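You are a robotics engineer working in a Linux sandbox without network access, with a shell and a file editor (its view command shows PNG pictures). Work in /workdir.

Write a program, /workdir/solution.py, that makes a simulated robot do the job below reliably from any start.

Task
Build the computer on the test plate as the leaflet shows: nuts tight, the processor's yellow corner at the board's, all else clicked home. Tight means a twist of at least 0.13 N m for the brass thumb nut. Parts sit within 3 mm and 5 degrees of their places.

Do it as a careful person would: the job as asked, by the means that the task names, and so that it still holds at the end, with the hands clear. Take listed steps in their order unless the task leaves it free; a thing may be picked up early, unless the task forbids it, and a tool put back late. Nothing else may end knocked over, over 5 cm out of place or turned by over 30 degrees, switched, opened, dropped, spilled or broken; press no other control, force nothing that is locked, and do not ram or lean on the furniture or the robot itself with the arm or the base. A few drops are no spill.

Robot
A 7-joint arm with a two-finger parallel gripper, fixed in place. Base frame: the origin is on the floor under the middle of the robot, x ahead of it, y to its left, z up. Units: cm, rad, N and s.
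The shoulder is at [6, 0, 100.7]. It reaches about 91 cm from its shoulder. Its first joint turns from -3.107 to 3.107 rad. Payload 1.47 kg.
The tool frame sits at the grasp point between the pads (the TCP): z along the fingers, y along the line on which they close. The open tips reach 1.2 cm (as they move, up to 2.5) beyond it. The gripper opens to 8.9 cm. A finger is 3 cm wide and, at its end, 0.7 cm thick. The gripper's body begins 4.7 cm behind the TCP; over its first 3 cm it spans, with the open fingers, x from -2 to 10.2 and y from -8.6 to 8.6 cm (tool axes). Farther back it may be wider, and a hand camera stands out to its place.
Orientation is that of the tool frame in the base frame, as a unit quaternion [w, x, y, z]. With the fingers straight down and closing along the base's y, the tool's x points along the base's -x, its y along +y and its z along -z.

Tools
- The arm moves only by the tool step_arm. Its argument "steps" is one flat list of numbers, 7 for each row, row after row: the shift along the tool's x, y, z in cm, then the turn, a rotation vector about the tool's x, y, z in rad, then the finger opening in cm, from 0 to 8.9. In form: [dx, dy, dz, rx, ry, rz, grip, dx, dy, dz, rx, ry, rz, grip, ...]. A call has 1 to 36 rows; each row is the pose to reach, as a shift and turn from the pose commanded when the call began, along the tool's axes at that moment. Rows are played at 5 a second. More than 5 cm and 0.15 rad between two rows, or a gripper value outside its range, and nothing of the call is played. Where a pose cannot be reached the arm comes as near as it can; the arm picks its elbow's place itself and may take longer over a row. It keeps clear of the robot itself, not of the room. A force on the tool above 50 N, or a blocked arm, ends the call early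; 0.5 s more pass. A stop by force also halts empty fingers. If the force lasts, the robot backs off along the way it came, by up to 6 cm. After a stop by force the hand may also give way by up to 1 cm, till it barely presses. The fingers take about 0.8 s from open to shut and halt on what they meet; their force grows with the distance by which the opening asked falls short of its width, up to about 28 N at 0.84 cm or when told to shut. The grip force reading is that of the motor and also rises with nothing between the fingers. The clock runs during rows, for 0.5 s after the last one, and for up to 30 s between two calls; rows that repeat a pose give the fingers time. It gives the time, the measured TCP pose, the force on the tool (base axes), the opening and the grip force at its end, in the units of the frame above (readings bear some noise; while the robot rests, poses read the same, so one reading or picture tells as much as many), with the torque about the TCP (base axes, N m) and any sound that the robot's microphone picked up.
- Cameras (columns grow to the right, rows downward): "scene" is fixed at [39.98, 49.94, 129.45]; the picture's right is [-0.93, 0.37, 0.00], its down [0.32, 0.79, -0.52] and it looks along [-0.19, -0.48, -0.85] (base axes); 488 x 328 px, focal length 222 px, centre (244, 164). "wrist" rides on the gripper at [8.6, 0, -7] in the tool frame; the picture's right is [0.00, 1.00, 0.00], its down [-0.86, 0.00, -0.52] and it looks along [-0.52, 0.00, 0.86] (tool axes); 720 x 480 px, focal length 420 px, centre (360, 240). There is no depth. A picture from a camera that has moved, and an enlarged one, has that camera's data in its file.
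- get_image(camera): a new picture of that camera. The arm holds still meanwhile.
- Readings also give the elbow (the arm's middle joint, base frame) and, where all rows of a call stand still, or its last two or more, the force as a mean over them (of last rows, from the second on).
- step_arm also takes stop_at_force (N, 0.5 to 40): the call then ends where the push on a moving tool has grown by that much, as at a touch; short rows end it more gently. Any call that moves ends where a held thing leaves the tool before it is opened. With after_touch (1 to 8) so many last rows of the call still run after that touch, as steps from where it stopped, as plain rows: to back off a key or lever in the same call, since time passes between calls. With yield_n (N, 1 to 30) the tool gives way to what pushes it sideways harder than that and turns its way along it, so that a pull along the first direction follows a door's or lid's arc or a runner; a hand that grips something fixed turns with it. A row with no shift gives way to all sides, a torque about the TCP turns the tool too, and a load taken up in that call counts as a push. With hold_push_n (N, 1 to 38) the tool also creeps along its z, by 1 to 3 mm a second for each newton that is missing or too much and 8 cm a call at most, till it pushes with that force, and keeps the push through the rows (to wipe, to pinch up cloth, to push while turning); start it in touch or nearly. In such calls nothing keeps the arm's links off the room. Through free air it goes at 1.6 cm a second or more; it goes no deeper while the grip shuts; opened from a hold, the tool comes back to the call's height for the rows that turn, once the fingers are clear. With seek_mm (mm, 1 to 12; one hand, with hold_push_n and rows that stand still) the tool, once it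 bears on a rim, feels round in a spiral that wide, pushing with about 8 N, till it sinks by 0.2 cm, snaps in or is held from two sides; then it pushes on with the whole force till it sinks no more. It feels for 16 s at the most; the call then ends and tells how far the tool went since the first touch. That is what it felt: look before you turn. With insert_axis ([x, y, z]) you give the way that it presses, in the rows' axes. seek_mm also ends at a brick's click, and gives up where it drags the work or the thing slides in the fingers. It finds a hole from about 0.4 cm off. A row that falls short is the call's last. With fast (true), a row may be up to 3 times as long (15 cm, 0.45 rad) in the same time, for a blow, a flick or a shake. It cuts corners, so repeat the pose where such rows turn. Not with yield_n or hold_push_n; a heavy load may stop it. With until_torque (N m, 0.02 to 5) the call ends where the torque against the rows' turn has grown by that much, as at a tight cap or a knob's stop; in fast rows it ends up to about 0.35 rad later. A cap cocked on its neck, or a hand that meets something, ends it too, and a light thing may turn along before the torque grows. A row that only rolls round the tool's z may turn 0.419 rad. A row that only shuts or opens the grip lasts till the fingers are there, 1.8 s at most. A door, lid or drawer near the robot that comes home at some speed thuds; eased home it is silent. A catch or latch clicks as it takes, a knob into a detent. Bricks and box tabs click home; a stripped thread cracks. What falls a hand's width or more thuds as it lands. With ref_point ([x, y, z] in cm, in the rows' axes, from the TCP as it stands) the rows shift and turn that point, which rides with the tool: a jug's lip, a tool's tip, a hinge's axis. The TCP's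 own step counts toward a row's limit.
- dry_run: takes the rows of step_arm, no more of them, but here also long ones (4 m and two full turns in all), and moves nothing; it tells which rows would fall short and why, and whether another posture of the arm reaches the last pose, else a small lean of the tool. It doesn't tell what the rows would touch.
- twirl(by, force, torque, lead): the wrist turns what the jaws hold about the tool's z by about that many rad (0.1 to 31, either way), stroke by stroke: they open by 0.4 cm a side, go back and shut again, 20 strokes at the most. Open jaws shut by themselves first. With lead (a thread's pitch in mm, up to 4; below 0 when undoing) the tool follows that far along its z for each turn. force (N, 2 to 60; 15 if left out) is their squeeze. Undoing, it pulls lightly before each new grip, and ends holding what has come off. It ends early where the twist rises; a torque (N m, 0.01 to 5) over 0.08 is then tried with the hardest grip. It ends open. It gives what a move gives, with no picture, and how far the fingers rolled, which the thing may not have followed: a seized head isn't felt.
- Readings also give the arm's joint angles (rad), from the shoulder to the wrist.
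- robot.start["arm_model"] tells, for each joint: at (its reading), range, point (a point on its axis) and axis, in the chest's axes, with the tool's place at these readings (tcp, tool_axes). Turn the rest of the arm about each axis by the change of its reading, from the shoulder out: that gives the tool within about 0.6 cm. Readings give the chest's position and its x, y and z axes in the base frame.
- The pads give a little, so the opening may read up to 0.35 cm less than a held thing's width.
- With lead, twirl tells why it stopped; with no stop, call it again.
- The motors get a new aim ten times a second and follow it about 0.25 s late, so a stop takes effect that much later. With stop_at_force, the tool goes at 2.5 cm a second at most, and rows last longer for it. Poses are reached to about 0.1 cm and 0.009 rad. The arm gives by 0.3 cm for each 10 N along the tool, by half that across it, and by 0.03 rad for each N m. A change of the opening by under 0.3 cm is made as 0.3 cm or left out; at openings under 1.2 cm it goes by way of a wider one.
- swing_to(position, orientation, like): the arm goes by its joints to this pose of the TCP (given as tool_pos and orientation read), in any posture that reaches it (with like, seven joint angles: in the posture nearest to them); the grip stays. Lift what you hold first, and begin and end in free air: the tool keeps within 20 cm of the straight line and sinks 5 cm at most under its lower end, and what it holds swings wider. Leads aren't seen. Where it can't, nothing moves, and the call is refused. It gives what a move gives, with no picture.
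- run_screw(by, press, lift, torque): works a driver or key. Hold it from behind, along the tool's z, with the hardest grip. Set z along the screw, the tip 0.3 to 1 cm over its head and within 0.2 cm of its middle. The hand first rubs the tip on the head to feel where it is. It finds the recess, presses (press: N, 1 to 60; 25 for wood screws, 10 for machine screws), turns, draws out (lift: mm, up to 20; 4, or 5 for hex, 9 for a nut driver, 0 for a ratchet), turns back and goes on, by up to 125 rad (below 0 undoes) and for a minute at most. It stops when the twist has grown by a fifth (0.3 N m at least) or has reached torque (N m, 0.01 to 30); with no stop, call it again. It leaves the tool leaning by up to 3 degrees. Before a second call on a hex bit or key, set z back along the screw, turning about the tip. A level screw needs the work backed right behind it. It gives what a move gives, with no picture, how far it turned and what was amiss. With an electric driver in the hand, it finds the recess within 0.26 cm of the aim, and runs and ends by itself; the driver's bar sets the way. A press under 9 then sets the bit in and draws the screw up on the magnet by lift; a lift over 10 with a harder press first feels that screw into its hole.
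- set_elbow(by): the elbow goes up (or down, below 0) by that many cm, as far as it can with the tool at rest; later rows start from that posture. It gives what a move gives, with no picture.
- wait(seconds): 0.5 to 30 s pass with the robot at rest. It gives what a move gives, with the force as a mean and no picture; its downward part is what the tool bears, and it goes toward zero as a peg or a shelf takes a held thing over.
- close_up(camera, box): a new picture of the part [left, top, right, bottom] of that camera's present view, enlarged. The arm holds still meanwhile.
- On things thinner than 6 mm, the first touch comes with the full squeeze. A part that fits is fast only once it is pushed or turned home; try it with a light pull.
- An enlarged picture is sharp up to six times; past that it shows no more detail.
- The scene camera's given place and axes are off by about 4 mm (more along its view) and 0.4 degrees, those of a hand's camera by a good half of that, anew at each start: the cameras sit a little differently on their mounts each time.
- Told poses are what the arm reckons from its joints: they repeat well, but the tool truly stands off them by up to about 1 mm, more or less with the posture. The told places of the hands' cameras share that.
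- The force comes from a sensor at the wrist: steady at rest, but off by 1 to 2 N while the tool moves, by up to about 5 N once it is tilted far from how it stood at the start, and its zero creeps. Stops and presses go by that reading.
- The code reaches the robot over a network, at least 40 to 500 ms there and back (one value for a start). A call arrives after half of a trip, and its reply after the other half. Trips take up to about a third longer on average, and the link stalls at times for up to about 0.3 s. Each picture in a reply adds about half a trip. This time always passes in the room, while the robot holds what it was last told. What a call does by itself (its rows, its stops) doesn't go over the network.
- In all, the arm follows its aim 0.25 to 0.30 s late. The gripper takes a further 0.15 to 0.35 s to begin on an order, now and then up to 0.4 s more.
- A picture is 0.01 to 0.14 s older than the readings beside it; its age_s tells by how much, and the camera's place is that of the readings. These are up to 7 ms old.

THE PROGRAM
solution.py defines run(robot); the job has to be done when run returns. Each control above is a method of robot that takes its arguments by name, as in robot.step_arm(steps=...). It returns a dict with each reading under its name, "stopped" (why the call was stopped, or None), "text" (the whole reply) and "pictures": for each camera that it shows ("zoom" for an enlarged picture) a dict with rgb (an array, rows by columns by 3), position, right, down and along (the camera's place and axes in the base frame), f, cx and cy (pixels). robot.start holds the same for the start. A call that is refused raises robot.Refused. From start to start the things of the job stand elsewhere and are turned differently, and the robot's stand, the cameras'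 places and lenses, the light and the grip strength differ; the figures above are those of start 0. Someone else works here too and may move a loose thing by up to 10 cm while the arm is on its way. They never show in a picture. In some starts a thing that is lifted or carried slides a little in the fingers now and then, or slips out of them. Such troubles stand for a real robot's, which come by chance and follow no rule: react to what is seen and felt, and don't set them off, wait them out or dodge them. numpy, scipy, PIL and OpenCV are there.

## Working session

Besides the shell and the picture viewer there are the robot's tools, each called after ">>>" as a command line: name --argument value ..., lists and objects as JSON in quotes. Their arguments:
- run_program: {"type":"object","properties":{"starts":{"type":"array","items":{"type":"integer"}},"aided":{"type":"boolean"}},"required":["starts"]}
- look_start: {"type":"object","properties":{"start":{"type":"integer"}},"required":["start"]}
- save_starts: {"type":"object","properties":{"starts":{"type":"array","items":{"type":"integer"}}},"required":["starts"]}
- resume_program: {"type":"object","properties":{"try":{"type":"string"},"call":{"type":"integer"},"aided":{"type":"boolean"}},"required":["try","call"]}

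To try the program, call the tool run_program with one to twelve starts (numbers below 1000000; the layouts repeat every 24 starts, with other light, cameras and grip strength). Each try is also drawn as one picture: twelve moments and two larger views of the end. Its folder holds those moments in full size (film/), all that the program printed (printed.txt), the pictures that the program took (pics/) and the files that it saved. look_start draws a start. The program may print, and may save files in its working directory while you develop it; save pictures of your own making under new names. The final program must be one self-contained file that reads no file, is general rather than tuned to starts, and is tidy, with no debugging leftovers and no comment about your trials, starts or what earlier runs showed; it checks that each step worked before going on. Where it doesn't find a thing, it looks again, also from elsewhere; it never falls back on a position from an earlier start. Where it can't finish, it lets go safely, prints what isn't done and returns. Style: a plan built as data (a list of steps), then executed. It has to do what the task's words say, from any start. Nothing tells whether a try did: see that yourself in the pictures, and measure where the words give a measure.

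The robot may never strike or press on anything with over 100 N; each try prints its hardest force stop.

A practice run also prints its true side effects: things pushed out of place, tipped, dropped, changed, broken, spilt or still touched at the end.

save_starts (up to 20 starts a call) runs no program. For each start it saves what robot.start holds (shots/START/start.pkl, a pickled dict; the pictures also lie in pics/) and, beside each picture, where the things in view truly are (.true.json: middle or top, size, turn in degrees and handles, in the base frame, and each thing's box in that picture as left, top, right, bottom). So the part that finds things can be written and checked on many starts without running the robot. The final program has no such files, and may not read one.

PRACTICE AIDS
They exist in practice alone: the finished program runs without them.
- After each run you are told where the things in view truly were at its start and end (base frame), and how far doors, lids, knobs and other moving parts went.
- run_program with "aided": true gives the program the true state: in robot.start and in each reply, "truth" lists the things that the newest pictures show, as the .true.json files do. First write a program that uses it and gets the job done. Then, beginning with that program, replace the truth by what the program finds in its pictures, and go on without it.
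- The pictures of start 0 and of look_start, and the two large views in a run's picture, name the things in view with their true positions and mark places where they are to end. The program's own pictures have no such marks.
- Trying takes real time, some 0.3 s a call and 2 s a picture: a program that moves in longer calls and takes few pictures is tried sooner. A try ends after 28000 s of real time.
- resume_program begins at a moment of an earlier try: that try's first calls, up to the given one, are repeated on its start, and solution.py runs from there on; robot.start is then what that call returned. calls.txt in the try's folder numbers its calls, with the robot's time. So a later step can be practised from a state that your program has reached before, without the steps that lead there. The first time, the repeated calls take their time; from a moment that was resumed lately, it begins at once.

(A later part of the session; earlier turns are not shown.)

```bash
cd /workdir/dev; ls; wc -l src/*; ls ../runs | tail -20
```

```text
ba1.py
base0.py
board007.pkl
build.py
data.py
e1.py
e2.py
e3.py
e4.py
e5.py
eng0.py
fitboard.py
fitboard2.py
fitholder.py
fitsmall.py
kin0.py
lib.py
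mont.py
mount10.pkl
mounts.pkl
overlay.py
p0.py
p1.py
p2.py
p3.py
p4.py
resid.py
s1.py
src
t_bench.py
t_cal.py
t_close.py
t_detect.py
t_grasps.py
tools.py
wrap.py
x1.py
   73 src/10_geometry.py
  299 src/20_shapes.py
  274 src/30_vision.py
  158 src/40_arm.py
  174 src/50_planning.py
  217 src/60_bench.py
  266 src/70_job.py
 1461 total
013_start10
014_start10
016_start58
016_start59
017_start48
017_start49
017_start50
017_start52
017_start54
017_start55
017_start56
017_start61
017_start64
017_start65
017_start69
017_start71
018_start10
019_start0
019_start10
019_start5
```

```bash
cd /workdir/dev; cat src/10_geometry* src/20_shapes*
```

```text
"""Builds the computer on the test plate, in the order of the leaflet.

Things are found by fitting the outlines of their models to wrist pictures. Grasps and
put-downs are chosen against a height map of the bench. Each part is lined up with its
seat in one picture of both, pushed home, and checked by sound, touch and sight.
Lengths are in cm, angles in rad; a pose is a 4 x 4 matrix.
"""
from collections import namedtuple
from functools import lru_cache
from itertools import product

import cv2
import numpy as np
from scipy.spatial.transform import Rotation

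# ------------------------------------------------------------------ geometry

X, Y, Z = np.eye(3)


def pose(position=(0, 0, 0), axes=np.eye(3)):
    matrix = np.eye(4)
    matrix[:3, :3], matrix[:3, 3] = axes, position
    return matrix


def spin(vector):
    """The pose that turns by a rotation vector."""
    return pose(axes=cv2.Rodrigues(np.asarray(vector, float))[0])


def at(x=0.0, y=0.0, z=0.0, yaw=0.0):
    return pose((x, y, z)) @ spin(Z * yaw)


def inverse(frame):
    return pose(-frame[:3, 3] @ frame[:3, :3], frame[:3, :3].T)


def place(frame, points):
    return np.asarray(points) @ frame[:3, :3].T + frame[:3, 3]


def turned(frame, vector, pivot):
    """The frame turned about a point, by a rotation vector in the base's axes."""
    return pose(pivot) @ spin(vector) @ pose(-np.asarray(pivot)) @ frame


def turn_of(frame):
    return Rotation.from_matrix(frame[:3, :3]).as_rotvec()


def apart(a, b):
    """Distance and angle between two poses."""
    return np.linalg.norm(a[:3, 3] - b[:3, 3]), np.linalg.norm(turn_of(inverse(a) @ b))


def unit(vectors):
    return vectors / (np.linalg.norm(vectors, axis=-1, keepdims=True) + 1e-12)


def wrap(angle):
    return (angle + np.pi) % (2 * np.pi) - np.pi


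def corners(low, high):
    return np.array(list(product(*zip(low, high))), float)


def spaced(length, spacing):
    """Fractions from 0 to 1 that divide a length into steps no longer than the spacing."""
    return np.linspace(0, 1, int(np.ceil(abs(length) / spacing - 1e-9)) + 1)


# ------------------------------------------------------------------ models of the things

# A cue says how the inside of an outline differs from the outside, as weights of the
# channels of a view: lightness, redness, greenness, yellowness and lack of colour.
LIGHT, RED, GREEN, YELLOW, GREY = np.eye(5)
DARK, PURPLE, BLUE = -LIGHT, -GREEN, -YELLOW
NOT_BLUE, NOT_GREEN, NOT_RED = YELLOW, -GREEN, -RED

# The patch of colour by which a thing is first noticed, and how strong that colour is at least.
Mark = namedtuple("Mark", "cue centre width area least", defaults=[-np.inf])
# A block of a part that the fingers may pinch across one axis, and where along it.
Hold = namedtuple("Hold", "axis low high shifts cost", defaults=[(0,), 0.0])


class Shape:
    """Edge points for the camera, and solids for the hand to keep clear of."""

    def __init__(self, spacing, mark, holds=(), symmetry=1, rests=(Z,), feel=None):
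        self.spacing, self.mark, self.holds = spacing, mark, holds
        self.symmetry = symmetry  # how many turns about z leave it the same
        self.rests = rests        # its directions that can point up when it lies still
        self.feel = feel          # a point on its top that a fingertip can touch or press
        self.edges = np.zeros((0, 21))
        self.solids, self.blinds = [], []

    def edge(self, start, end, face_a, face_b, inward, cue, rounding=0.0, count=None):
        """An edge is seen as an outline where just one of its two faces is in view."""
        count = count or max(2, round(np.linalg.norm(end - start) / self.spacing))
        rows = [np.r_[start + (end - start) * share, unit(end - start), face_a, face_b, inward, cue, rounding]
                for share in 0.1 + 0.8 * (np.arange(count) + 0.5) / count]
        self.edges = np.vstack([self.edges, rows])

    def face(self, cue, points, normal=Z, count=None):
        points = np.array(points, float)
        for start, end in zip(points, np.roll(points, -1, axis=0)):
            inward = unit(np.cross(normal, end - start))
            inward *= np.sign(inward @ (points.mean(axis=0) - start))
            self.edge(start, end, normal, np.zeros(3), inward, cue, count=count)

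    def patch(self, cue, x, y, z, length, width, normal=Z):
        signs = [(-1, -1), (1, -1), (1, 1), (-1, 1)]
        self.face(cue, [(x + i * length / 2, y + j * width / 2, z) for i, j in signs], normal)

    def disc(self, cue, x, y, z, radius, count=12, normal=Z):
        ring = np.arange(count) * 2 * np.pi / count
        outer = radius / np.cos(np.pi / count)
        self.face(cue, [(x + outer * np.cos(a), y + outer * np.sin(a), z) for a in ring], normal, count=1)

    def box(self, cue, x, y, z, length, width, rounding=0.0):
        """A block around (x, y) between the two heights z; without a cue it is only solid."""
        limits = np.array([(x - length / 2, y - width / 2, z[0]), (x + length / 2, y + width / 2, z[1])])
        self.solids.append(corners(*limits))
        self.blinds.append(limits + [[0.03 + rounding], [-0.03 - rounding]])
        if cue is None:
            return
        for along, i, j in product(range(3), (0, 1), (0, 1)):
            first, second = (along + 1) % 3, (along + 2) % 3
            start, end = limits.copy()
            start[first] = end[first] = limits[i, first]
            start[second] = end[second] = limits[j, second]
            face_a, face_b = np.eye(3)[first] * (2 * i - 1), np.eye(3)[second] * (2 * j - 1)
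            self.edge(start, end, face_a, face_b, -face_a - face_b, cue, rounding)

    def drum(self, cue, x, y, z, radius, count=16):
        half = np.pi / count
        ring = [np.array([np.cos(a), np.sin(a), 0]) for a in np.arange(2 * count + 1) * half]
        self.solids.append(np.array([(x, y, height) + radius * out for out in ring[::2] for height in z]))
        self.blinds.append(np.array([(x - 0.69 * radius, y - 0.69 * radius, z[0] + 0.03),
                                     (x + 0.69 * radius, y + 0.69 * radius, z[1] - 0.03)]))
        if cue is None:
            return
        for before, out, after in zip(ring[::2], ring[1::2], ring[2::2]):
            foot, head = [(x, y, height) + radius * out for height in z]
            self.edge(foot, head, before, after, -out, cue)
            for rim, cap in ((foot, -Z), (head, Z)):
                along = 0.01 * np.cross(Z, out)
                self.edge(rim - along, rim + along, out, cap, -out - cap, cue, count=1)

    def include(self, other, frame):
        edges = other.edges.copy()
        edges[:, :15] = (edges[:, :15].reshape(-1, 5, 3) @ frame[:3, :3].T).reshape(-1, 15)
        edges[:, :3] += frame[:3, 3]
        self.edges = np.vstack([self.edges, edges])
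        self.blinds += [np.sort(place(frame, blind), axis=0) for blind in other.blinds]

    @property
    def outline(self):
        return np.vstack(self.solids)

    @property
    def radius(self):
        return np.linalg.norm(self.outline - self.mark.centre, axis=1).max()

    def variants(self, frame):
        """All poses that look the same as this one."""
        return [frame @ at(yaw=2 * np.pi * k / self.symmetry) for k in range(self.symmetry)]

    def resting(self, up):
        """The pose in which it lies on z = 0 with this direction of its own pointing up."""
        turn = spin(X * np.pi if up @ Z < -0.5 else np.cross(up, Z) * np.pi / 2)
        return at(z=-place(turn, self.outline)[:, 2].min()) @ turn


STUDS = [(9.5, 8.5), (-9.5, 8.5), (9.5, -8.5), (-9.5, -8.5)]
PLATE_TOP, STUD_TOP, BOARD_LEVEL, HOLDER_TOP, REST_LEVEL = 0.95, 3.0, 2.16, 0.8, 2.66
ROUND = 24


def plate_shape():
    shape = Shape(1.2, Mark(YELLOW, (0, 9.4, PLATE_TOP), 1.6, 19, 0.45), feel=(0, 0, PLATE_TOP))
    shape.box(NOT_BLUE, 0, 0, (0, PLATE_TOP), 23, 21, rounding=0.1)
    for _ in range(3):
        shape.patch(YELLOW, 0, 9.4, PLATE_TOP, 12, 1.6)
    for x, y in STUDS:
        shape.drum(YELLOW, x, y, (PLATE_TOP, 2.0), 0.42, count=8)
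        shape.drum(YELLOW, x, y, (2.0, STUD_TOP - 0.1), 0.2, count=8)
    return shape


def board_shape():
    """Its origin lies in the middle of its upper face."""
    holds = [Hold(1, (-2, -7.19, 0.04), (2, -3.91, 0.62))]
    shape = Shape(0.9, Mark(GREEN, (0, 0, 0), 16, 330), holds, feel=(0, -2.4, 0))
    shape.box(GREEN, 0, 0, (-0.16, 0), 21, 19)
    for x, y in STUDS:
        shape.disc(LIGHT, x, y, 0, 0.56, count=16)
    capacitors = ([(x, 6.3) for x in range(-2, 4)] + [(-5, 3.4 + 0.9 * k) for k in range(4)]
                  + [(-9.2, -2 + 1.2 * k) for k in range(4)])
    for x, y in capacitors:
        shape.drum(None, x, y, (0, 0.57), 0.3)
        shape.disc(LIGHT, x, y, 0.57, 0.29, count=6)
    shape.box(None, 0.5, 2, (0, 0.5), 4.4, 4.4)
    shape.patch(NOT_GREEN, 0.5, 2, 0.48, 4.4, 4.4)
    shape.face(RED, [(-2.5, -1, 0), (-1.25, -1, 0), (-2.5, 0.25, 0)])
    for y in (-4.3, -6.8):
        shape.box(BLUE, 0, y, (0, 0.62), 14, 0.78, rounding=0.08)
        for x in (-7.17, 7.17):
            shape.box(None, x, y, (0, 1.17), 0.41, 0.67)
            shape.patch(LIGHT, x, y, 1.17, 0.41, 0.67)
    shape.box(NOT_GREEN, -7.2, 1.2, (0, 0.72), 0.67, 8.94, rounding=0.08)
    shape.box(BLUE, -4.4, -1.7, (0, 1.56), 2.2, 2.2)
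    shape.drum(NOT_GREEN, 6, -1.3, (0, 0.52), 1.19)
    for x in (-3.05, 4.05):
        shape.drum(NOT_GREEN, x, 2, (0, 0.77), 0.39, count=8)
        shape.drum(None, x, 2, (0.77, 1.74), 0.16)
    for x, width, top in [(-3.1, 1.7, 2.67), (-1, 1.7, 2.97), (1.1, 1.7, 2.67), (3.1, 1.4, 1.57)]:
        shape.box(None, x, 8.3, (0, top), width, 2.4)
        shape.patch(LIGHT, x, 8.3, top, width, 2.4)
    shape.box(NOT_GREEN + LIGHT, 9.2, 1.5, (0, 1.1), 1.3, 5.4, rounding=0.05)
    shape.box(None, 6.2, 4.8, (0, 1.26), 1.53, 0.79)
    shape.patch(LIGHT, 6.2, 4.8, 1.26, 1.53, 0.79)
    return shape


def nut_shape():
    holds = [Hold(1, (-0.3, -0.93, 0.75), (0.3, 0.93, 2.08))]
    shape = Shape(0.3, Mark(YELLOW, (0, 0, 2.08), 1.8, 3.2, 0.25), holds, symmetry=ROUND, feel=(0, 0, 2.08))
    shape.drum(NOT_BLUE, 0, 0, (0, 1.18), 0.63)
    shape.drum(NOT_BLUE, 0, 0, (1.18, 2.08), 0.91)
    shape.disc(RED + LIGHT, 0, 0, 2.08, 0.9, count=40)
    return shape


def processor_shape():
    holds = [Hold(axis, (-1.63, -1.63, 0.15), (1.63, 1.63, 0.43)) for axis in (0, 1)]
    shape = Shape(0.35, Mark(LIGHT, (0, 0, 0.43), 3.2, 10.5), holds, feel=(0, 0, 0.43))
    shape.box(GREEN, 0, 0, (0, 0.15), 3.75, 3.75)
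    shape.box(None, 0, 0, (0.15, 0.43), 3.25, 3.25)
    shape.patch(LIGHT, 0, 0, 0.41, 3.25, 3.25)
    shape.face(YELLOW, [(-1.55, -1.55, 0.43), (-0.65, -1.55, 0.43), (-1.55, -0.65, 0.43)], count=7)
    return shape


def cell_shape():
    holds = [Hold(1, (-0.3, -1, 0), (0.3, 1, 0.32))]
    shape = Shape(0.3, Mark(LIGHT, (0, 0, 0.32), 2, 3.1), holds, symmetry=ROUND, feel=(0, 0, 0.32))
    shape.drum(None, 0, 0, (0, 0.32), 1.0)
    shape.disc(LIGHT, 0, 0, 0.31, 0.99, count=36)
    return shape


def sink_shape():
    holds = [Hold(axis, (-2.8, -2.8, 1.4), (2.8, 2.8, 3.0), cost=cost) for axis, cost in ((1, 0), (0, 1))]
    shape = Shape(0.45, Mark(NOT_BLUE, (0, 0, 2.6), 5.6, 38), holds, symmetry=2, feel=(0, 0, 3))
    shape.box(None, 0, 0, (0, 2.55), 5.2, 5.2)
    shape.box(GREY, 0, 0, (2.55, 3.0), 5.6, 5.6, rounding=0.05)
    for y in (-2.55, 2.55):
        shape.edge(np.array([-2.5, y, 3]), np.array([2.5, y, 3]), Z, 0 * Z, -Y * np.sign(y), LIGHT)
    for x in (-3.5, 3.5):
        shape.box(GREY, x, 0, (0, 0.39), 1.6, 1.4, rounding=0.03)
    return shape


def fan_shape():
    holds = [Hold(1, (-2.5, -2.5, 0.5), (2.5, 2.5, 1.5))]
    shape = Shape(0.5, Mark(LIGHT, (0, 0, 1.4), 1.7, 2.3), holds, symmetry=4, feel=(0, 0, 1.5))
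    shape.box(DARK, 0, 0, (0, 1.5), 5, 5, rounding=0.05)
    shape.disc(LIGHT, 0, 0, 1.49, 0.84, count=30)
    return shape


def memory_shape():
    holds = [Hold(1, (-1.5, -0.3, 1.6), (1.5, 0.3, 3.2), shifts=(0, -2, 2))]
    shape = Shape(0.6, Mark(RED, (0, 0, 2.4), 1.0, 16, 0.2), holds, feel=(0, 0, 3.2))
    shape.box(None, 0, 0, (0, 3.1), 13.3, 0.13)
    shape.box(RED, 0, 0, (0.75, 3.2), 12.7, 0.6, rounding=0.05)
    shape.face(NOT_RED, [(-5.6, -0.3, 1.3), (-0.7, -0.3, 1.3), (-0.7, -0.3, 2.6), (-5.6, -0.3, 2.6)], -Y)
    for x in (-6.35, 6.35):
        shape.edge(np.array([x, -0.25, 3.18]), np.array([x, 0.25, 3.18]), Z, 0 * X, -X * np.sign(x), RED, count=4)
    return shape


def dongle_shape():
    holds = [Hold(axis, (-0.85, -0.45, 2.5), (0.85, 0.45, 4.2), cost=cost) for axis, cost in ((1, 0), (0, 0.5))]
    shape = Shape(0.2, Mark(PURPLE, (0, 0, 3.2), 1.2, 2.6), holds, feel=(0, 0, 4.2))
    shape.box(None, 0, 0, (0, 1.2), 1.2, 0.45)
    shape.box(PURPLE, 0, 0, (1.2, 4.2), 1.7, 0.9, rounding=0.2)
    return shape


def module_shape():
    holds = [Hold(0, (-0.59, -1.5, 1.9), (0.59, 1.5, 3.6)),
             Hold(1, (-0.59, -2.3, 2.2), (0.59, 2.3, 3.6), shifts=(0, -0.4, 0.4), cost=0.5),
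             Hold(1, (-0.6, -2.62, 0.92), (0.6, 2.62, 1.59), cost=1),
             Hold(2, (-0.46, -1.5, 0), (0.46, 1.5, 3.6), cost=1)]
    shape = Shape(0.35, Mark(YELLOW, (0, 0, 2.6), 2, 9.5, 0.45), holds, symmetry=2, rests=(X, Z), feel=(0, 0, 3.6))
    shape.box(LIGHT, 0, 0, (0, 0.92), 0.93, 5.0, rounding=0.03)
    shape.box(LIGHT, 0, 0, (0.92, 1.59), 1.2, 5.24, rounding=0.05)
    shape.box(YELLOW, 0, 0, (1.59, 3.6), 1.18, 4.6, rounding=0.05)
    for x in (-0.59, 0.59):
        shape.edge(np.array([x, -2.3, 1.6]), np.array([x, 2.3, 1.6]), X * np.sign(x), 0 * X, Z, YELLOW)
    return shape


def card_shape():
    """Its circuit board lies in the plane x = 0, with its own heat sink on the +x side."""
    holds = [Hold(0, (-0.08, -1.4, 3.7), (0.92, 1.4, 5.4), shifts=(0, -1.4, 1.4))]
    shape = Shape(0.5, Mark(DARK, (0.4, 0, 4), 1.5, 14), holds, feel=(0, 0, 5.8))
    shape.box(None, 0, 0, (0, 1.9), 0.16, 8.5)
    shape.box(BLUE, 0, 0, (1.9, 5.8), 0.16, 10)
    shape.box(DARK, 0.5, 0, (1.9, 5.4), 0.84, 6)
    shape.box(None, 0.41, 4.4, (1.9, 5.5), 0.67, 1.2)
    shape.face(LIGHT, [(0.08, 3.8, 5.5), (0.75, 3.8, 5.5), (0.75, 5, 5.5), (0.08, 5, 5.5)], count=4)
    return shape


PLATE, BOARD, NUT = plate_shape(), board_shape(), nut_shape()
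PROCESSOR, CELL, SINK, FAN = processor_shape(), cell_shape(), sink_shape(), fan_shape()
MEMORY, DONGLE, MODULE, CARD = memory_shape(), dongle_shape(), module_shape(), card_shape()

# The pockets of the parts holder, whose origin is in the middle of its upper face.
POCKETS = {
    "processor": (PROCESSOR, at(7.8, -5.5, 1)),
    "coin cell": (CELL, at(7.8, 0.5, 1)),
    "first memory module": (MEMORY, at(-3.2, -6.2)),
    "second memory module": (MEMORY, at(-3.2, -2.2)),
    "dongle": (DONGLE, at(7.8, 6.2)),
    "graphics card": (CARD, at(-3.2, 6.2, 0, -np.pi / 2)),
}


def holder_shape(stocked):
    shape = Shape(0.8, Mark(RED, (-3.2, -2.2, 2.4), 1.0, 16, 0.2))
    shape.box(NOT_BLUE, 0, 0, (-HOLDER_TOP, 0), 22, 17, rounding=0.05)
    for y, length in ((-6.2, 13.9), (-2.2, 13.9), (6.2, 10.6)):
        shape.box(None, -3.2, y, (0, 0.7), length, 0.7)
    shape.box(None, -3.2, 1.8, (0, 0.5), 5.7, 1.6)
    shape.box(None, 7.8, 6.2, (0, 1.0), 1.8, 1.05)
    for part, frame in POCKETS.values() if stocked else ():
        shape.include(part, frame)
    return shape


HOLDER, STOCKED_HOLDER = holder_shape(False), holder_shape(True)


class Thing:
    """A thing of the job. It moves along with its host: the thing it sits on, or the arm."""

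    def __init__(self, name, shape, frame, host=None):
        self.name, self.shape, self.host = name, shape, host
        self.pose = frame

    @property
    def pose(self):
        return self.host.pose @ self.offset if self.host else self.offset

    @pose.setter
    def pose(self, frame):
        self.offset = inverse(self.host.pose) @ frame if self.host else frame

    @property
    def centre(self):
        return place(self.pose, self.shape.mark.centre)

    def put_on(self, host):
        frame, self.host = self.pose, host
        self.pose = frame
```

```bash
cd /workdir/dev; cat src/30_vision*
```

```text
# ------------------------------------------------------------------ the hand

PAD = 1.45  # half the width of a finger
CAMERA = pose((8.57, 0, -7.03), np.array([[0, 1, 0], [-0.8558, 0, -0.5173], [-0.5173, 0, 0.8558]]).T)


def tip_reach(gap):
    """How far beyond the TCP the fingertips are at this opening."""
    return np.interp(gap, [0, 1.2, 2, 3, 4, 5.5, 7, 8.9], [2.42, 2.51, 2.51, 2.47, 2.38, 2.18, 1.83, 1.19])


def finger_blocks(gap, opened=None):
    """The blocks that the fingers fill, or sweep between two openings, in the tool's frame."""
    tip, outer = tip_reach(gap), (opened or gap) / 2
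    sections = [(PAD, 0.73, 0, 1.85), (PAD, 1.3, 1.85, 3.9), (1.1, 2.2, 3.9, 5.5), (1.1, 3.6, 5.5, 7.2)]
    return [((-half, side * gap / 2, tip - end), (half, side * (outer + thickness), tip - start))
            for half, thickness, start, end in sections for side in (-1, 1)]


# ------------------------------------------------------------------ vision

# How firmly a pose is known before a fit: cm along, then rad about, three axes.
LYING = (2, 2, 0.02, 0.002, 0.002, 0.3)
LEANING = (2, 2, 0.4, 0.15, 0.15, 0.3)
FREE_HEIGHT = (2, 2, 3, 0.002, 0.002, 0.3)


class View:
    """One wrist picture. All views share the error of the camera's mount."""

    def __init__(self, picture, gap, mount):
        axes = np.array([picture["right"], picture["down"], picture["along"]], float).T
        self.told = pose(picture["position"], Rotation.from_matrix(axes).as_matrix())
        self.tool, self.mount = self.told @ inverse(CAMERA), mount
        self.f, self.middle = picture["f"], np.array([picture["cx"], picture["cy"]]) - 0.5
        self.rgb = picture["rgb"]
        self.smooth, self.layers = cv2.GaussianBlur(self.rgb.astype(np.float32), (0, 0), 0.7), {}
        self.clear = np.pad(np.ones(np.subtract(self.rgb.shape[:2], 8), np.uint8), 4)
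        for block in finger_blocks(gap):
            outline = cv2.convexHull(self.project(place(self.tool, corners(*block)))[0].astype(np.int32))
            cv2.fillConvexPoly(self.clear, outline, 0)
            cv2.polylines(self.clear, [outline], True, 0, 8)

    @property
    def camera(self):
        return self.told @ self.mount

    def project(self, points):
        local = place(inverse(self.camera), points)
        depth = np.maximum(local[..., 2], 0.5)
        return self.f * local[..., :2] / depth[..., None] + self.middle, depth

    def on_level(self, pixel, level):
        camera = self.camera
        ray = camera[:3, :3] @ np.r_[(pixel - self.middle) / self.f, 1]
        return camera[:3, 3] + ray * (level - camera[2, 3]) / min(ray[2], -0.05)

    def index(self, pixels):
        """Row and column of the nearest pixels; the picture's border is never clear."""
        rounded = np.clip(np.rint(pixels), 0, np.subtract(self.clear.shape[::-1], 1)).astype(int)
        return rounded[..., 1], rounded[..., 0]

    def channels(self, blur):
        """The channels that cues refer to, blurred by about so many pixels."""
        blur = 0.7 * 2 ** max(0, round(np.log2(blur / 0.7)))
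        if blur not in self.layers:
            red, green, blue = cv2.split(cv2.GaussianBlur(self.rgb.astype(np.float32), (0, 0), blur))
            total = red + green + blue + 30
            hues = [2 * (red - green) / total, 2 * (2 * green - red - blue) / total,
                    1.5 * (red + green - 2 * blue) / total]
            self.layers[blur] = cv2.merge([0.45 * np.log(total), *hues, -np.hypot(hues[1], hues[2])])
        return self.layers[blur]

    def outline(self, shape, frame, others=None, limit=None):
        """The shape's outline from here: points, pixels, inward normals in the picture, cues."""
        eye = self.camera[:3, 3]
        edges = shape.edges
        sight = place(inverse(frame), eye) - edges[:, :3]
        keep = ((edges[:, 6:9] * sight).sum(1) > 0) != ((edges[:, 9:12] * sight).sum(1) > 0)
        edges, sight = edges[keep], sight[keep]
        if limit and len(edges) > limit:
            chosen = np.linspace(0, len(edges) - 1, limit).astype(int)
            edges, sight = edges[chosen], sight[chosen]
        across = unit(np.cross(edges[:, 3:6], sight))
        across *= np.sign((across * edges[:, 12:15]).sum(1, keepdims=True))
        points = place(frame, edges[:, :3] + edges[:, 20:] * (edges[:, 12:15] - across))
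        pixels = self.project(points)[0]
        along = unit(self.project(points + 0.01 * edges[:, 3:6] @ frame[:3, :3].T)[0] - pixels)
        normals = along[:, ::-1] * (1, -1)
        inner = self.project(points + 0.01 * across @ frame[:3, :3].T)[0] - pixels
        normals *= np.sign((inner * normals).sum(1, keepdims=True))
        seen = np.ones(len(points), bool)
        if others is not None:
            seen = (self.clear[self.index(pixels)] > 0) & ~hidden(points, eye, shape, frame)
            for other in others:
                seen[seen] = ~hidden(points[seen], eye, other.shape, other.pose)
        return points[seen], pixels[seen], normals[seen], edges[seen, 15:20]

    def match(self, thing, others, reach):
        """Looks for each outline point's edge within reach: first by its cue, then finely by colour."""
        points, pixels, normals, cues = self.outline(thing.shape, thing.pose, others)
        if len(points) == 0:
            return points, pixels, normals, np.zeros(0)
        span = max(3, int(reach * self.f / np.median(self.project(points)[1])))
        steps = np.arange(-span - 4, span + 5)
        probes = [((pixels + aside * normals[:, ::-1] * (1, -1))[:, None] + steps[:, None] * normals[:, None])
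                  .astype(np.float32) for aside in (-1.5, 0, 1.5)]
        cue_slopes, colour_slopes = (
            np.gradient(np.mean([cv2.remap(layer, probe, None, cv2.INTER_LINEAR, borderMode=cv2.BORDER_REPLICATE)
                                 for probe in probes], axis=0), axis=1) for layer in (self.channels(0.7), self.smooth))
        slopes = np.einsum("nsc,nc->ns", cue_slopes, cues)
        best = 4 + (slopes * np.exp(-0.5 * (steps / span) ** 2))[:, 4:-4].argmax(axis=1)
        each = np.arange(len(best))
        found = (slopes[each, best] > 0.018) & (abs(steps[best]) < span)
        around = colour_slopes[each[:, None], best[:, None] + np.arange(-3, 4)]
        slopes = np.einsum("nsc,nc->ns", around, around[:, 2:5].sum(axis=1))
        top = 1 + slopes[:, 1:-1].argmax(axis=1)
        before, peak, after = (slopes[each, top + k] for k in (-1, 0, 1))
        share = np.clip(0.5 * (before - after) / np.minimum(before - 2 * peak + after, -1e-9), -0.5, 0.5)
        return points, pixels, normals, np.where(found, steps[best] + top - 3 + share, np.nan)

    def blobs(self, mark, level):
        """Points at this height where the picture has a patch of about the mark's colour and size."""
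        scale = self.f / (self.camera[2, 3] - level)
        shrink = max(1.0, mark.width * scale / 8)
        layer = self.channels(0.7) @ mark.cue.astype(np.float32)
        layer = cv2.resize(np.where(self.clear, layer, np.percentile(layer, 25)), None, fx=1 / shrink, fy=1 / shrink,
                           interpolation=cv2.INTER_AREA)
        width = mark.width * scale / shrink
        contrast = cv2.GaussianBlur(layer, (0, 0), width / 6) - cv2.GaussianBlur(layer, (0, 0), width * 1.2)
        found = []
        for threshold in (0.4, 0.2, 0.1):
            patches = (contrast > threshold) & (layer > mark.least)
            _, _, stats, centres = cv2.connectedComponentsWithStats(patches.astype(np.uint8))
            for area, centre in zip(stats[1:, 4] * (shrink / scale) ** 2, (centres[1:] + 0.5) * shrink - 0.5):
                point = self.on_level(centre, level)
                if (0.3 < area / mark.area < 2.5 and self.clear[self.index(centre)]
                        and all(np.linalg.norm(point - other) > mark.width / 3 for other in found)):
                    found.append(point)
        return found


def hidden(points, eye, shape, frame):
    """Which points the shape hides from the eye."""
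    if not shape.blinds:
        return np.zeros(len(points), bool)
    back = inverse(frame)
    local = place(back, points)[:, None, None]
    ray = place(back, eye) - local
    crossings = (np.array(shape.blinds) - local) / np.where(abs(ray) < 1e-9, 1e-9, ray)
    enter, leave = crossings.min(axis=2).max(axis=2), crossings.max(axis=2).min(axis=2)
    return ((leave > np.maximum(enter, 0.002)) & (enter < 1)).any(axis=1)


def search(shape, frame, views, span, swing, step):
    """Slides and turns a pose about the vertical to where its outline has the most contrast.

    Gives the score, from -1 to 1, and the pose."""
    pivot = place(frame, shape.mark.centre)
    line = np.arange(-round(span / step), round(span / step) + 1) * step
    shifts = np.array([(x, y, 0) for x in line for y in line])
    if shape.symmetry > 1 and abs(frame[2, 2]) > 0.9:
        swing = 0 if shape.symmetry == ROUND else min(swing, np.pi / shape.symmetry)
    best = (-1.0, frame)
    for yaw in swing * (2 * spaced(2 * swing * shape.radius, step) - 1):
        trial = turned(frame, Z * yaw, pivot)
        total, count, most = 0, 0, 1
        for view in views:
            _, pixels, normals, cues = view.outline(shape, trial, limit=160)
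            middle, depth = view.project(pivot)
            probe = max(1.5, 0.8 * step * view.f / depth)
            layer = view.channels(probe / 2.5)
            moved = pixels + (view.project(pivot + shifts)[0] - middle)[:, None]
            inner, outer = view.index(moved + probe * normals), view.index(moved - probe * normals)
            seen = view.clear[inner] & view.clear[outer]
            contrast = np.einsum("snc,nc->sn", layer[inner] - layer[outer], cues)
            total = total + (np.clip(contrast / 0.25, -1, 1) * seen).sum(axis=1)
            count, most = count + seen.sum(axis=1), max(most, len(pixels))
        scores = total / np.maximum(count, 0.6 * most)
        if scores.max() > best[0]:
            best = (scores.max(), pose(shifts[scores.argmax()]) @ trial)
    return best


def fit(things, views, doubts, reach, others=(), axes=np.eye(3), calibrate=False):
    """Refines the things' poses, and if asked the camera's mount, on the edges in the views.

    Gives for each thing the share of its outline in sight that lies on an edge."""
    size = 6 * len(things) + 6
    frame = np.kron(np.eye(2), axes)
    prior = np.zeros((size, size))
    for k, doubt in enumerate(doubts):
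        prior[6 * k:6 * k + 6, 6 * k:6 * k + 6] = frame @ np.diag(np.power(doubt, -2.0)) @ frame.T
    prior[-6:, -6:] = np.diag((np.array([0.2, 0.2, 0.4, 0.004, 0.004, 0.004]) * (calibrate or 1e-5)) ** -2.0)
    moved = np.zeros(size)
    for reach in reach * np.array([1, 0.7, 0.5, 0.3, 0.2, 0.1]):
        rows, errors, weights, scales, shares = [], [], [], [], []
        for k, thing in enumerate(things):
            near = [other for other in {*things, *others} - {thing}
                    if np.linalg.norm(other.centre - thing.centre) < other.shape.radius + thing.shape.radius + 3]
            fitting, in_sight = 0, 0
            for view in views:
                points, pixels, normals, offsets = view.match(thing, near, reach)
                in_sight += len(points)
                good = np.isfinite(offsets)
                points, pixels, normals, offsets = points[good], pixels[good], normals[good], offsets[good]
                camera, pixel_size = view.camera, view.project(points)[1] / view.f
                fitting += (abs(offsets) < np.maximum(1.2, 0.06 / pixel_size)).sum()
                local = np.c_[normals, -(normals * (pixels - view.middle)).sum(axis=1) / view.f]
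                slope = local @ camera[:3, :3].T
                row = np.zeros((len(points), size))
                row[:, 6 * k:6 * k + 6] = np.c_[slope, np.cross(points - thing.centre, slope)]
                row[:, -6:] = -np.c_[local, np.cross(place(inverse(camera), points), local)]
                noise = np.maximum(0.025, 0.6 * pixel_size)
                rows.append(row)
                errors.append(offsets * pixel_size)
                weights.append(min(1, 20 / max(len(points), 1)) / noise ** 2)
                scales.append(np.maximum(noise * 1.3, reach / 2))
            shares.append(fitting / max(in_sight, 12))
        rows, errors, weights, scales = map(np.concatenate, (rows, errors, weights, scales))
        step = np.zeros(size)
        for _ in range(4):
            robust = weights / (1 + ((errors - rows @ step) / scales) ** 2) ** 2
            step = np.linalg.solve(rows.T @ (rows * robust[:, None]) + prior, rows.T @ (errors * robust) - prior @ moved)
        moved += step
        frames = [pose(change[:3]) @ turned(thing.pose, change[3:], thing.centre)
                  for thing, change in zip(things, step.reshape(-1, 6))]
        for thing, frame in zip(things, frames):
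            thing.pose = frame
        if calibrate:
            views[0].mount[:] = views[0].mount @ pose(step[-6:-3]) @ spin(step[-3:])
    return shares


def coarse_step(shape):
    return np.clip(shape.radius / 14, 0.2, 1.0)


def track(thing, views, span, swing, doubt=LYING, others=()):
    """Finds a thing near where it is thought to be. Gives how well it fits there, up to 1."""
    step = coarse_step(thing.shape)
    frame = search(thing.shape, thing.pose, views, span, swing, step)[1]
    score, thing.pose = search(thing.shape, frame, views, step, 1.5 * step / thing.shape.radius, step / 2.5)
    share = fit([thing], views, [doubt], max(step / 2, 0.2), others)[0]
    return (score + share) / 2


def detect(shape, views, levels, others=(), doubt=LYING):
    """All places where the views may show this shape, best first, as (quality, thing).

    levels(point) are the heights of what a thing there might lie on; levels() is a typical one."""
    step, guesses = coarse_step(shape), []
    for view, up in product(views, shape.rests):
        rest = shape.resting(up)
        mark = place(rest, shape.mark.centre)
        for blob in view.blobs(shape.mark, levels()[0] + mark[2]):
            for level in levels(blob):
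                point = view.on_level(view.project(blob)[0], level + mark[2])
                guesses.append(search(shape, pose(point - mark) @ rest, [view], 4 * step, np.pi, step))
    found, tried = [], []
    for score, frame in sorted(guesses, key=lambda guess: -guess[0]):
        if score < 0.2 or len(tried) == 16:
            break
        if any(apart(frame, twin)[0] < 0.6 and apart(frame, twin)[1] < 0.4 for twin in tried):
            continue
        thing = Thing("", shape, frame)
        found.append((track(thing, views, 2 * step, 0.1, doubt, others), thing))
        tried.append(thing.pose)
    distinct = []
    for quality, thing in sorted(found, key=lambda hit: -hit[0]):
        if all(np.linalg.norm(thing.centre - other.centre) > shape.mark.width for _, other in distinct):
            distinct.append((quality, thing))
    return distinct
```

```bash
cd /workdir/dev; cat src/40_arm* src/50_planning*
```

```text
# ------------------------------------------------------------------ the arm

SHOULDER = np.array([6, 0, 100.7])
WRIST, REACH = 24.68, 64.8  # from the TCP back to the wrist; from the shoulder to the wrist
GIVE_ALONG, GIVE_ACROSS = 0.03, 0.015  # cm for each newton


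class Trouble(Exception):
    """Something did not go as planned."""


def hand(heading, tilt=0.0):
    """The fingers down and the camera toward the heading; then the fingers tilted that way."""
    return at(yaw=heading) @ spin(-Y * tilt) @ spin(X * np.pi)


def bearing(points):
    offsets = np.asarray(points) - SHOULDER
    return np.arctan2(offsets[..., 1], offsets[..., 0])


def stretch(tools):
    """How far the arm has to stretch for these tool poses."""
    axes = tools[..., :3, 2]
    wrists = tools[..., :3, 3] - WRIST * axes - SHOULDER
    along = (wrists * axes).sum(axis=-1)
    return np.hypot(np.linalg.norm(wrists - along[..., None] * axes, axis=-1) - 7.6, along)


def to_polar(tools):
    """Radius, bearing, height, lean (two components) and roll of tool poses, seen from the shoulder."""
    x, z, position = tools[..., :3, 0], tools[..., :3, 2], tools[..., :3, 3]
    turn = bearing(position)
    level_x = x + x[..., 2:] / (1 - z[..., 2:] + 1e-9) * (z - Z)
    lean, toward = np.arccos(np.clip(-z[..., 2], -1, 1)), np.arctan2(z[..., 1], z[..., 0]) - turn
    return np.stack([np.linalg.norm((position - SHOULDER)[..., :2], axis=-1), turn, position[..., 2],
                     lean * np.sin(toward), -lean * np.cos(toward),
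                     wrap(np.arctan2(level_x[..., 1], level_x[..., 0]) - turn)], axis=-1)


def from_polar(rows):
    radius, turn, height, lean_x, lean_y, roll = np.transpose(rows)
    tools = np.tile(np.eye(4), (len(rows), 1, 1))
    turns = [np.outer(turn, Z), np.outer(lean_x, X) + np.outer(lean_y, Y), np.outer(roll, Z), X * np.pi]
    first, second, third, last = (Rotation.from_rotvec(vectors).as_matrix() for vectors in turns)
    tools[:, :3, :3] = first @ second @ third @ last
    tools[:, :3, 3] = np.c_[SHOULDER[0] + radius * np.cos(turn), radius * np.sin(turn), height]
    return tools


def strain(tools):
    """How awkward these tool poses are for the arm; infinite where it cannot take them."""
    radius, _, _, lean_x, lean_y, roll = np.moveaxis(to_polar(tools), -1, 0)
    lean, reach = np.hypot(lean_x, lean_y), stretch(tools)
    near = np.linalg.norm((tools[..., :3, 3] - WRIST * tools[..., :3, 2] - SHOULDER)[..., :2], axis=-1)
    cost = (0.15 * np.maximum(reach - 61, 0) ** 2 + 0.1 * roll ** 2 + 4 * lean ** 2 + 4 * lean_x ** 2
            + 0.05 * np.maximum(28 - near, 0) ** 2)
    return np.where((reach < REACH) & (near > 19) & (lean < 1.05) & (abs(roll) < 2.8 - 0.6 * lean), cost, np.inf)


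def pulled_in(tool):
    """The tool pose, moved toward the shoulder until it is in easy reach."""
    while stretch(tool) > REACH - 0.7:
        tool = pose(0.3 * unit((SHOULDER - tool[:3, 3]) * (1, 1, 0))) @ tool
    return tool


class Arm:
    """The robot's controls, in terms of tool poses."""

    def __init__(self, robot):
        self.robot, self.snaps = robot, 0
        self.read(robot.start)
        self.grip = min(self.gap, 8.9)

    def read(self, reply):
        self.pose = pose(reply["tool_pos"], Rotation.from_quat(np.roll(reply["orientation"], -1)).as_matrix())
        self.gap, self.joints, self.stopped = reply["finger_gap"], reply["joint angles"], reply.get("stopped")
        self.force = np.array(reply.get("mean force", reply["ft_force"]))
        self.torque = np.array(reply["wrist_torque"])
        self.snaps += sum(line.count("snap") + line.count("click")
                          for line in reply.get("text", "").splitlines() if line.startswith("heard"))

    @property
    def polar(self):
        row = to_polar(self.pose)
        row[5] = wrap(row[5] + self.joints[6]) - self.joints[6]
        return row

    def rows(self, moves, **options):
        """Plays shifts and turns from the present pose, given in the base's axes."""
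        local = (np.reshape(moves, (-1, 2, 3)) @ self.pose[:3, :3]).reshape(-1, 6)
        self.read(self.robot.step_arm(steps=np.c_[local, np.full(len(local), self.grip)].ravel().tolist(), **options))

    def play(self, tools, **options):
        for first in range(0, len(tools), 20):
            self.rows([np.r_[tool[:3, 3] - self.pose[:3, 3], turn_of(tool @ inverse(self.pose))]
                       for tool in tools[first:first + 20]], **options)
            if self.stopped:
                return
            if apart(self.pose, tools[first:first + 20][-1])[0] > 1.5:
                self.stopped = "it fell short"
                return

    def follow(self, path, pace):
        """Moves along rows of polar coordinates, at so many cm a row, easing in and out."""
        tools = from_polar(path)
        lengths = [max(distance / pace, angle / min(0.13, pace / 25))
                   for distance, angle in map(apart, tools[:-1], tools[1:])]
        progress = np.cumsum([0, *lengths])
        speeds = np.minimum.accumulate(np.ones(int(progress[-1]) + 3))
        speeds[[0, -1]], speeds[[1, -2]] = 0.3, 0.7
        marks = np.cumsum(speeds) / speeds.sum() * progress[-1]
        self.play(from_polar(np.transpose([np.interp(marks, progress, column) for column in path.T])))
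        if self.stopped:
            raise Trouble(f"the arm was stopped on its way: {self.stopped}")

    def glide(self, goal, pace=1.0, **options):
        """Moves straight to a pose near by."""
        distance, angle = apart(self.pose, goal)
        start, turn = self.pose, turn_of(goal @ inverse(self.pose))
        self.play([pose(share * (goal - start)[:3, 3]) @ turned(start, share * turn, start[:3, 3])
                   for share in [*spaced(max(distance / pace, angle / 0.08), 1)[1:], 1]], **options)

    def settle(self, goal):
        """Glides to a pose and takes out what is left of the error."""
        for _ in range(3):
            distance, angle = apart(self.pose, goal)
            if distance < 0.02 and angle < 0.004:
                return
            self.glide(goal)
            if self.stopped:
                raise Trouble(f"the arm was stopped: {self.stopped}")

    def probe(self, shift, force, pace=0.15):
        """Moves by this shift at the most; tells whether a push of this force stopped it."""
        self.glide(pose(shift) @ self.pose, pace, stop_at_force=force)
        return bool(self.stopped)

    def rest(self, rows=2, **options):
        self.rows(np.zeros((rows, 6)), **options)

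        if opening != self.grip:
            self.grip = opening
            self.rest()

    def square_up(self):
        """Brings the elbow back over the arm where it has drifted aside."""
        if abs(self.joints[2]) > 0.35:
            _, turn, _, _, _, roll = self.polar
            try:
                self.read(self.robot.swing_to(
                    position=self.pose[:3, 3].tolist(), like=[turn, 0.4, 0, 1.6, 0, 0.7, -roll],
                    orientation=np.roll(Rotation.from_matrix(self.pose[:3, :3]).as_quat(), 1).tolist()))
            except self.robot.Refused:
                pass

# ------------------------------------------------------------------ planning

MAP_ORIGIN, MAP_CELLS, MAP_SCALE = np.array([-10, -100]), (2000, 1300), 10
TILTS = np.radians([0, 4, 8, 12, 16, 20, 25, 30, 35, 40, 45, 50, 55, -5, -10, -20, -30, -35, -40])
HANDLING = 12  # the cost of putting a part down once more to grasp it anew

# The tool's pose in the part's frame, the part's width there, the opening to come with,
# how far down the part the fingers reach, and a cost.
Grasp = namedtuple("Grasp", "frame width opened depth cost")
# A grasp, the part's poses before and after, whether that is its goal, and how far it can be turned there.
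Move = namedtuple("Move", "grasp source target final stroke")


def cells(points):
    """Columns and rows of these points in the maps of the bench."""
    return np.clip(np.rint((points[..., :2] - MAP_ORIGIN) * MAP_SCALE), 0, np.subtract(MAP_CELLS[::-1], 1)).astype(np.int32)


def read_map(layer, points):
    index = cells(np.asarray(points))
    return layer[index[..., 1], index[..., 0]]


def widened(layer, margin):
    size = 2 * round(margin * MAP_SCALE) + 1
    return cv2.dilate(layer, cv2.getStructuringElement(cv2.MORPH_ELLIPSE, (size, size)))


def skin(low, high, spacing):
    """A grid of points over the faces of a block."""
    shares = np.array(list(product(*(spaced(length, spacing) for length in np.subtract(high, low)))))
    return low + shares[(shares % 1 == 0).any(axis=1)] * np.subtract(high, low)


@lru_cache(None)
def hand_points(gap, opened):
    """Points on the fingertips, and on the rest of the hand, in the tool's frame."""
    blocks = finger_blocks(gap, opened)
    body = [((-2, -8.6, -7.7), (2, 8.6, -4.7)), ((2, -5, -10), (10.2, 5, -4.7)), ((-4.5, -4.5, -20), (4.5, 4.5, -9))]
    return (np.vstack([skin(*block, 0.3 if k < 2 else 0.7) for k, block in enumerate(blocks[:4])]),
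            np.vstack([skin(*block, 1.3 if k < 6 else 3) for k, block in enumerate(blocks[4:] + body)]))


def lowest_point(tool, gap):
    """The middle of the fingertips' lowest edge or face, from the TCP, in the base's axes."""
    side = -np.sign(tool[2, 0]) * min(1, abs(tool[2, 0]) / 0.15)
    point = tool[:3, :3] @ (PAD * side, 0, tip_reach(gap))
    return point - Z * PAD * abs(tool[2, 0]) * (1 - abs(side))


class Terrain:
    """How high things stand on the bench: those of the job, and whatever else is there."""

    def __init__(self, things, level, clutter):
        known = np.full(MAP_CELLS, level, np.float32)
        solids = [place(thing.pose, solid) for thing in things for solid in thing.shape.solids]
        for solid in sorted(solids, key=lambda points: points[:, 2].max()):
            cv2.fillConvexPoly(known, cv2.convexHull(cells(solid)), float(solid[:, 2].max()))
        self.fine, self.fat, self.clutter = widened(known, 0.1), widened(known, 0.6), level + clutter
        self.cruise = np.maximum(np.maximum(self.fat, level + 2), widened(self.clutter, 0.6))

    @staticmethod
    def clearance(layer, tools, points):
        moved = points @ tools[:, :3, :3].transpose(0, 2, 1) + tools[:, None, :3, 3]
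        return (moved[..., 2] - read_map(layer, moved)).min(axis=1)

    def cost(self, tools, gap, opened):
        """How awkward and how cramped these poses are, as ends of a move straight down."""
        cost = np.maximum(strain(tools), strain(pose(2 * Z) @ tools))
        usable = np.isfinite(cost)
        tips, body = hand_points(gap, opened)
        tools = tools[usable]
        tight, roomy, body_room = (self.clearance(layer, tools, points) for layer, points in
                                   [(self.fine, tips), (self.fat, tips), (self.fat, body)])
        unknown = np.minimum(self.clearance(self.clutter, tools, tips), self.clearance(self.clutter, tools, body) - 1.5)
        cost[usable] += np.where((tight < -0.03) | (body_room < 0.2), np.inf,
                                 20 * np.clip(0.1 - roomy, 0, 0.1) + 2 * np.maximum(1.5 - body_room, 0) ** 2
                                 + 5 * np.maximum(-0.03 - unknown, 0))
        return cost

    def best(self, tools, gap, preference=0):
        """The least costly of these tool poses."""
        cost = self.cost(np.array(tools), gap, gap) + preference
        if not np.isfinite(cost.min()):
            raise Trouble("there is no way to bring the hand there")
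        return tools[cost.argmin()]

    def route(self, start, goal, points):
        """A way between two polar poses for these points of the hand: up, in, round, out, down."""
        options = []
        for height, radius, upright in product((0, *(self.fine.min() + np.array([8, 10, 12, 15, 19, 24, 30]))),
                                               (np.inf, 66, 58, 50, 42), (1, 0.4, 0)):
            def leaving(end):
                top = max(end[2], height)
                return [end, np.r_[end[:2], end[2] + upright * (top - end[2]), end[3:]],
                        np.r_[min(end[0], radius), end[1], top, end[3:]]]

            stations = np.array(leaving(start) + leaving(goal)[::-1])
            legs = np.linalg.norm(np.diff(stations, axis=0) * (1, 55, 1, 20, 20, 12), axis=1)
            options.append((stations, legs))
        best = (np.inf, None)
        for stations, legs in sorted(options, key=lambda option: option[1].sum()):
            if legs.sum() >= best[0]:
                break
            path = np.vstack([start] + [a + spaced(length, 1.5)[1:, None] * (b - a)
                                        for a, b, length in zip(stations, stations[1:], legs)] + [goal])
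            tools = from_polar(path)
            cost = (legs.sum() + 3 * (np.maximum(2.5 - self.clearance(self.cruise, tools, points), 0) ** 2).sum()
                    + 100 * np.maximum(stretch(tools) - REACH + 0.2, 0).sum() + 20 * np.isinf(strain(tools)).sum())
            best = min(best, (cost, path), key=lambda option: option[0])
        return best[1]


@lru_cache(None)
def grasps_of(shape):
    """Every way to pinch one of the shape's holds from above, with the fingers tilted or not."""
    pad = np.array([(x, 0, -z) for x in np.linspace(-PAD, PAD, 30) for z in np.linspace(0, 2, 21)])
    blinds, grasps = np.array(shape.blinds), []
    for hold, up, side, tilt, lift in product(shape.holds, shape.rests, (1, -1), TILTS, (0, 0.15, 0.4)):
        closing, block = side * np.eye(3)[hold.axis], corners(hold.low, hold.high)
        top, width = (block @ up).max(), np.ptp(block @ closing)
        depth = min(np.ptp(block @ up), 2) - lift
        if closing @ up or depth < 0.25 or (lift > 0.2 and depth < 0.7):
            continue
        forward = np.cross(up, closing)
        frame = pose(axes=np.array([forward, closing, -up]).T) @ spin(Y * tilt)
        points = place(frame, pad + Z * tip_reach(width))
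        lowest = (points @ up).min()
        contact = points[points @ up <= lowest + depth].mean(axis=0)
        for shift in hold.shifts:
            offset = block.mean(axis=0) + shift * forward - contact
            grasp = pose(offset + up * (top - depth - lowest - offset @ up)) @ frame
            opened = max(width + 1, 1.8)
            fingers = place(grasp, hand_points(width + 0.05, opened)[0])[:, None, None]
            if not (np.sign(fingers - blinds).sum(axis=2) == 0).all(axis=-1).any():
                grasps.append(Grasp(grasp, width, opened, depth, hold.cost + 3 * lift / depth + 0.3 * abs(shift)))
    return grasps


def grasp_costs(shape, frames, terrain):
    """The cost of each of the shape's grasps (columns) with the part at each of these poses (rows)."""
    return np.transpose([terrain.cost(np.array(frames) @ grasp.frame, grasp.width, grasp.opened) + grasp.cost / 2
                         for grasp in grasps_of(shape)])


def strokes(table):
    """From the costs of grasps all round a nut: the cost and the angle of the best clockwise stroke from each."""
    worst = np.maximum.accumulate([np.roll(table, steps, axis=0) for steps in range(ROUND - 3)])
    costs = worst[1:] + 24 / np.arange(1, len(worst))[:, None, None]
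    return costs.min(axis=0), (costs.argmin(axis=0) + 1) * 2 * np.pi / ROUND


def plan_move(part, goal, stops, terrain):
    """The first move of the cheapest way to bring a part to its goal, by way of stops if need be."""
    frames = np.array([part.shape.variants(frame) for frame in (part.pose, goal, *stops)])
    eased = np.concatenate([frames[:1], pose(0.15 * Z) @ frames[1:]])
    table = grasp_costs(part.shape, eased.reshape(-1, 4, 4), terrain).reshape(*frames.shape[:2], -1)
    angles = np.zeros(table.shape)
    if part.shape is NUT:
        table[1], angles[1] = strokes(table[1])
    costs = table.min(axis=1)
    moves = (costs[:, None] + costs).min(axis=2) + HANDLING
    ahead = np.where(np.arange(len(frames)) == 1, 0, np.inf)
    for _ in range(3):
        ahead = np.minimum(ahead, (moves + ahead).min(axis=1))
    there = 1 + (moves[0] + ahead)[1:].argmin()
    if not np.isfinite(moves[0, there] + ahead[there]):
        raise Trouble(f"there is no way to bring the {part.name} to its place")
    choice = (costs[0] + costs[there]).argmin()
    trace('plan', part.name, 'to', there - 1, 'cost', costs[0, choice], costs[there, choice], 'ahead', ahead[there], 'direct', moves[0, 1] - HANDLING)
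    source, target = table[[0, there], :, choice].argmin(axis=1)
    return Move(grasps_of(part.shape)[choice], frames[0, source], frames[there, target], there == 1,
                angles[there, target, choice])
```

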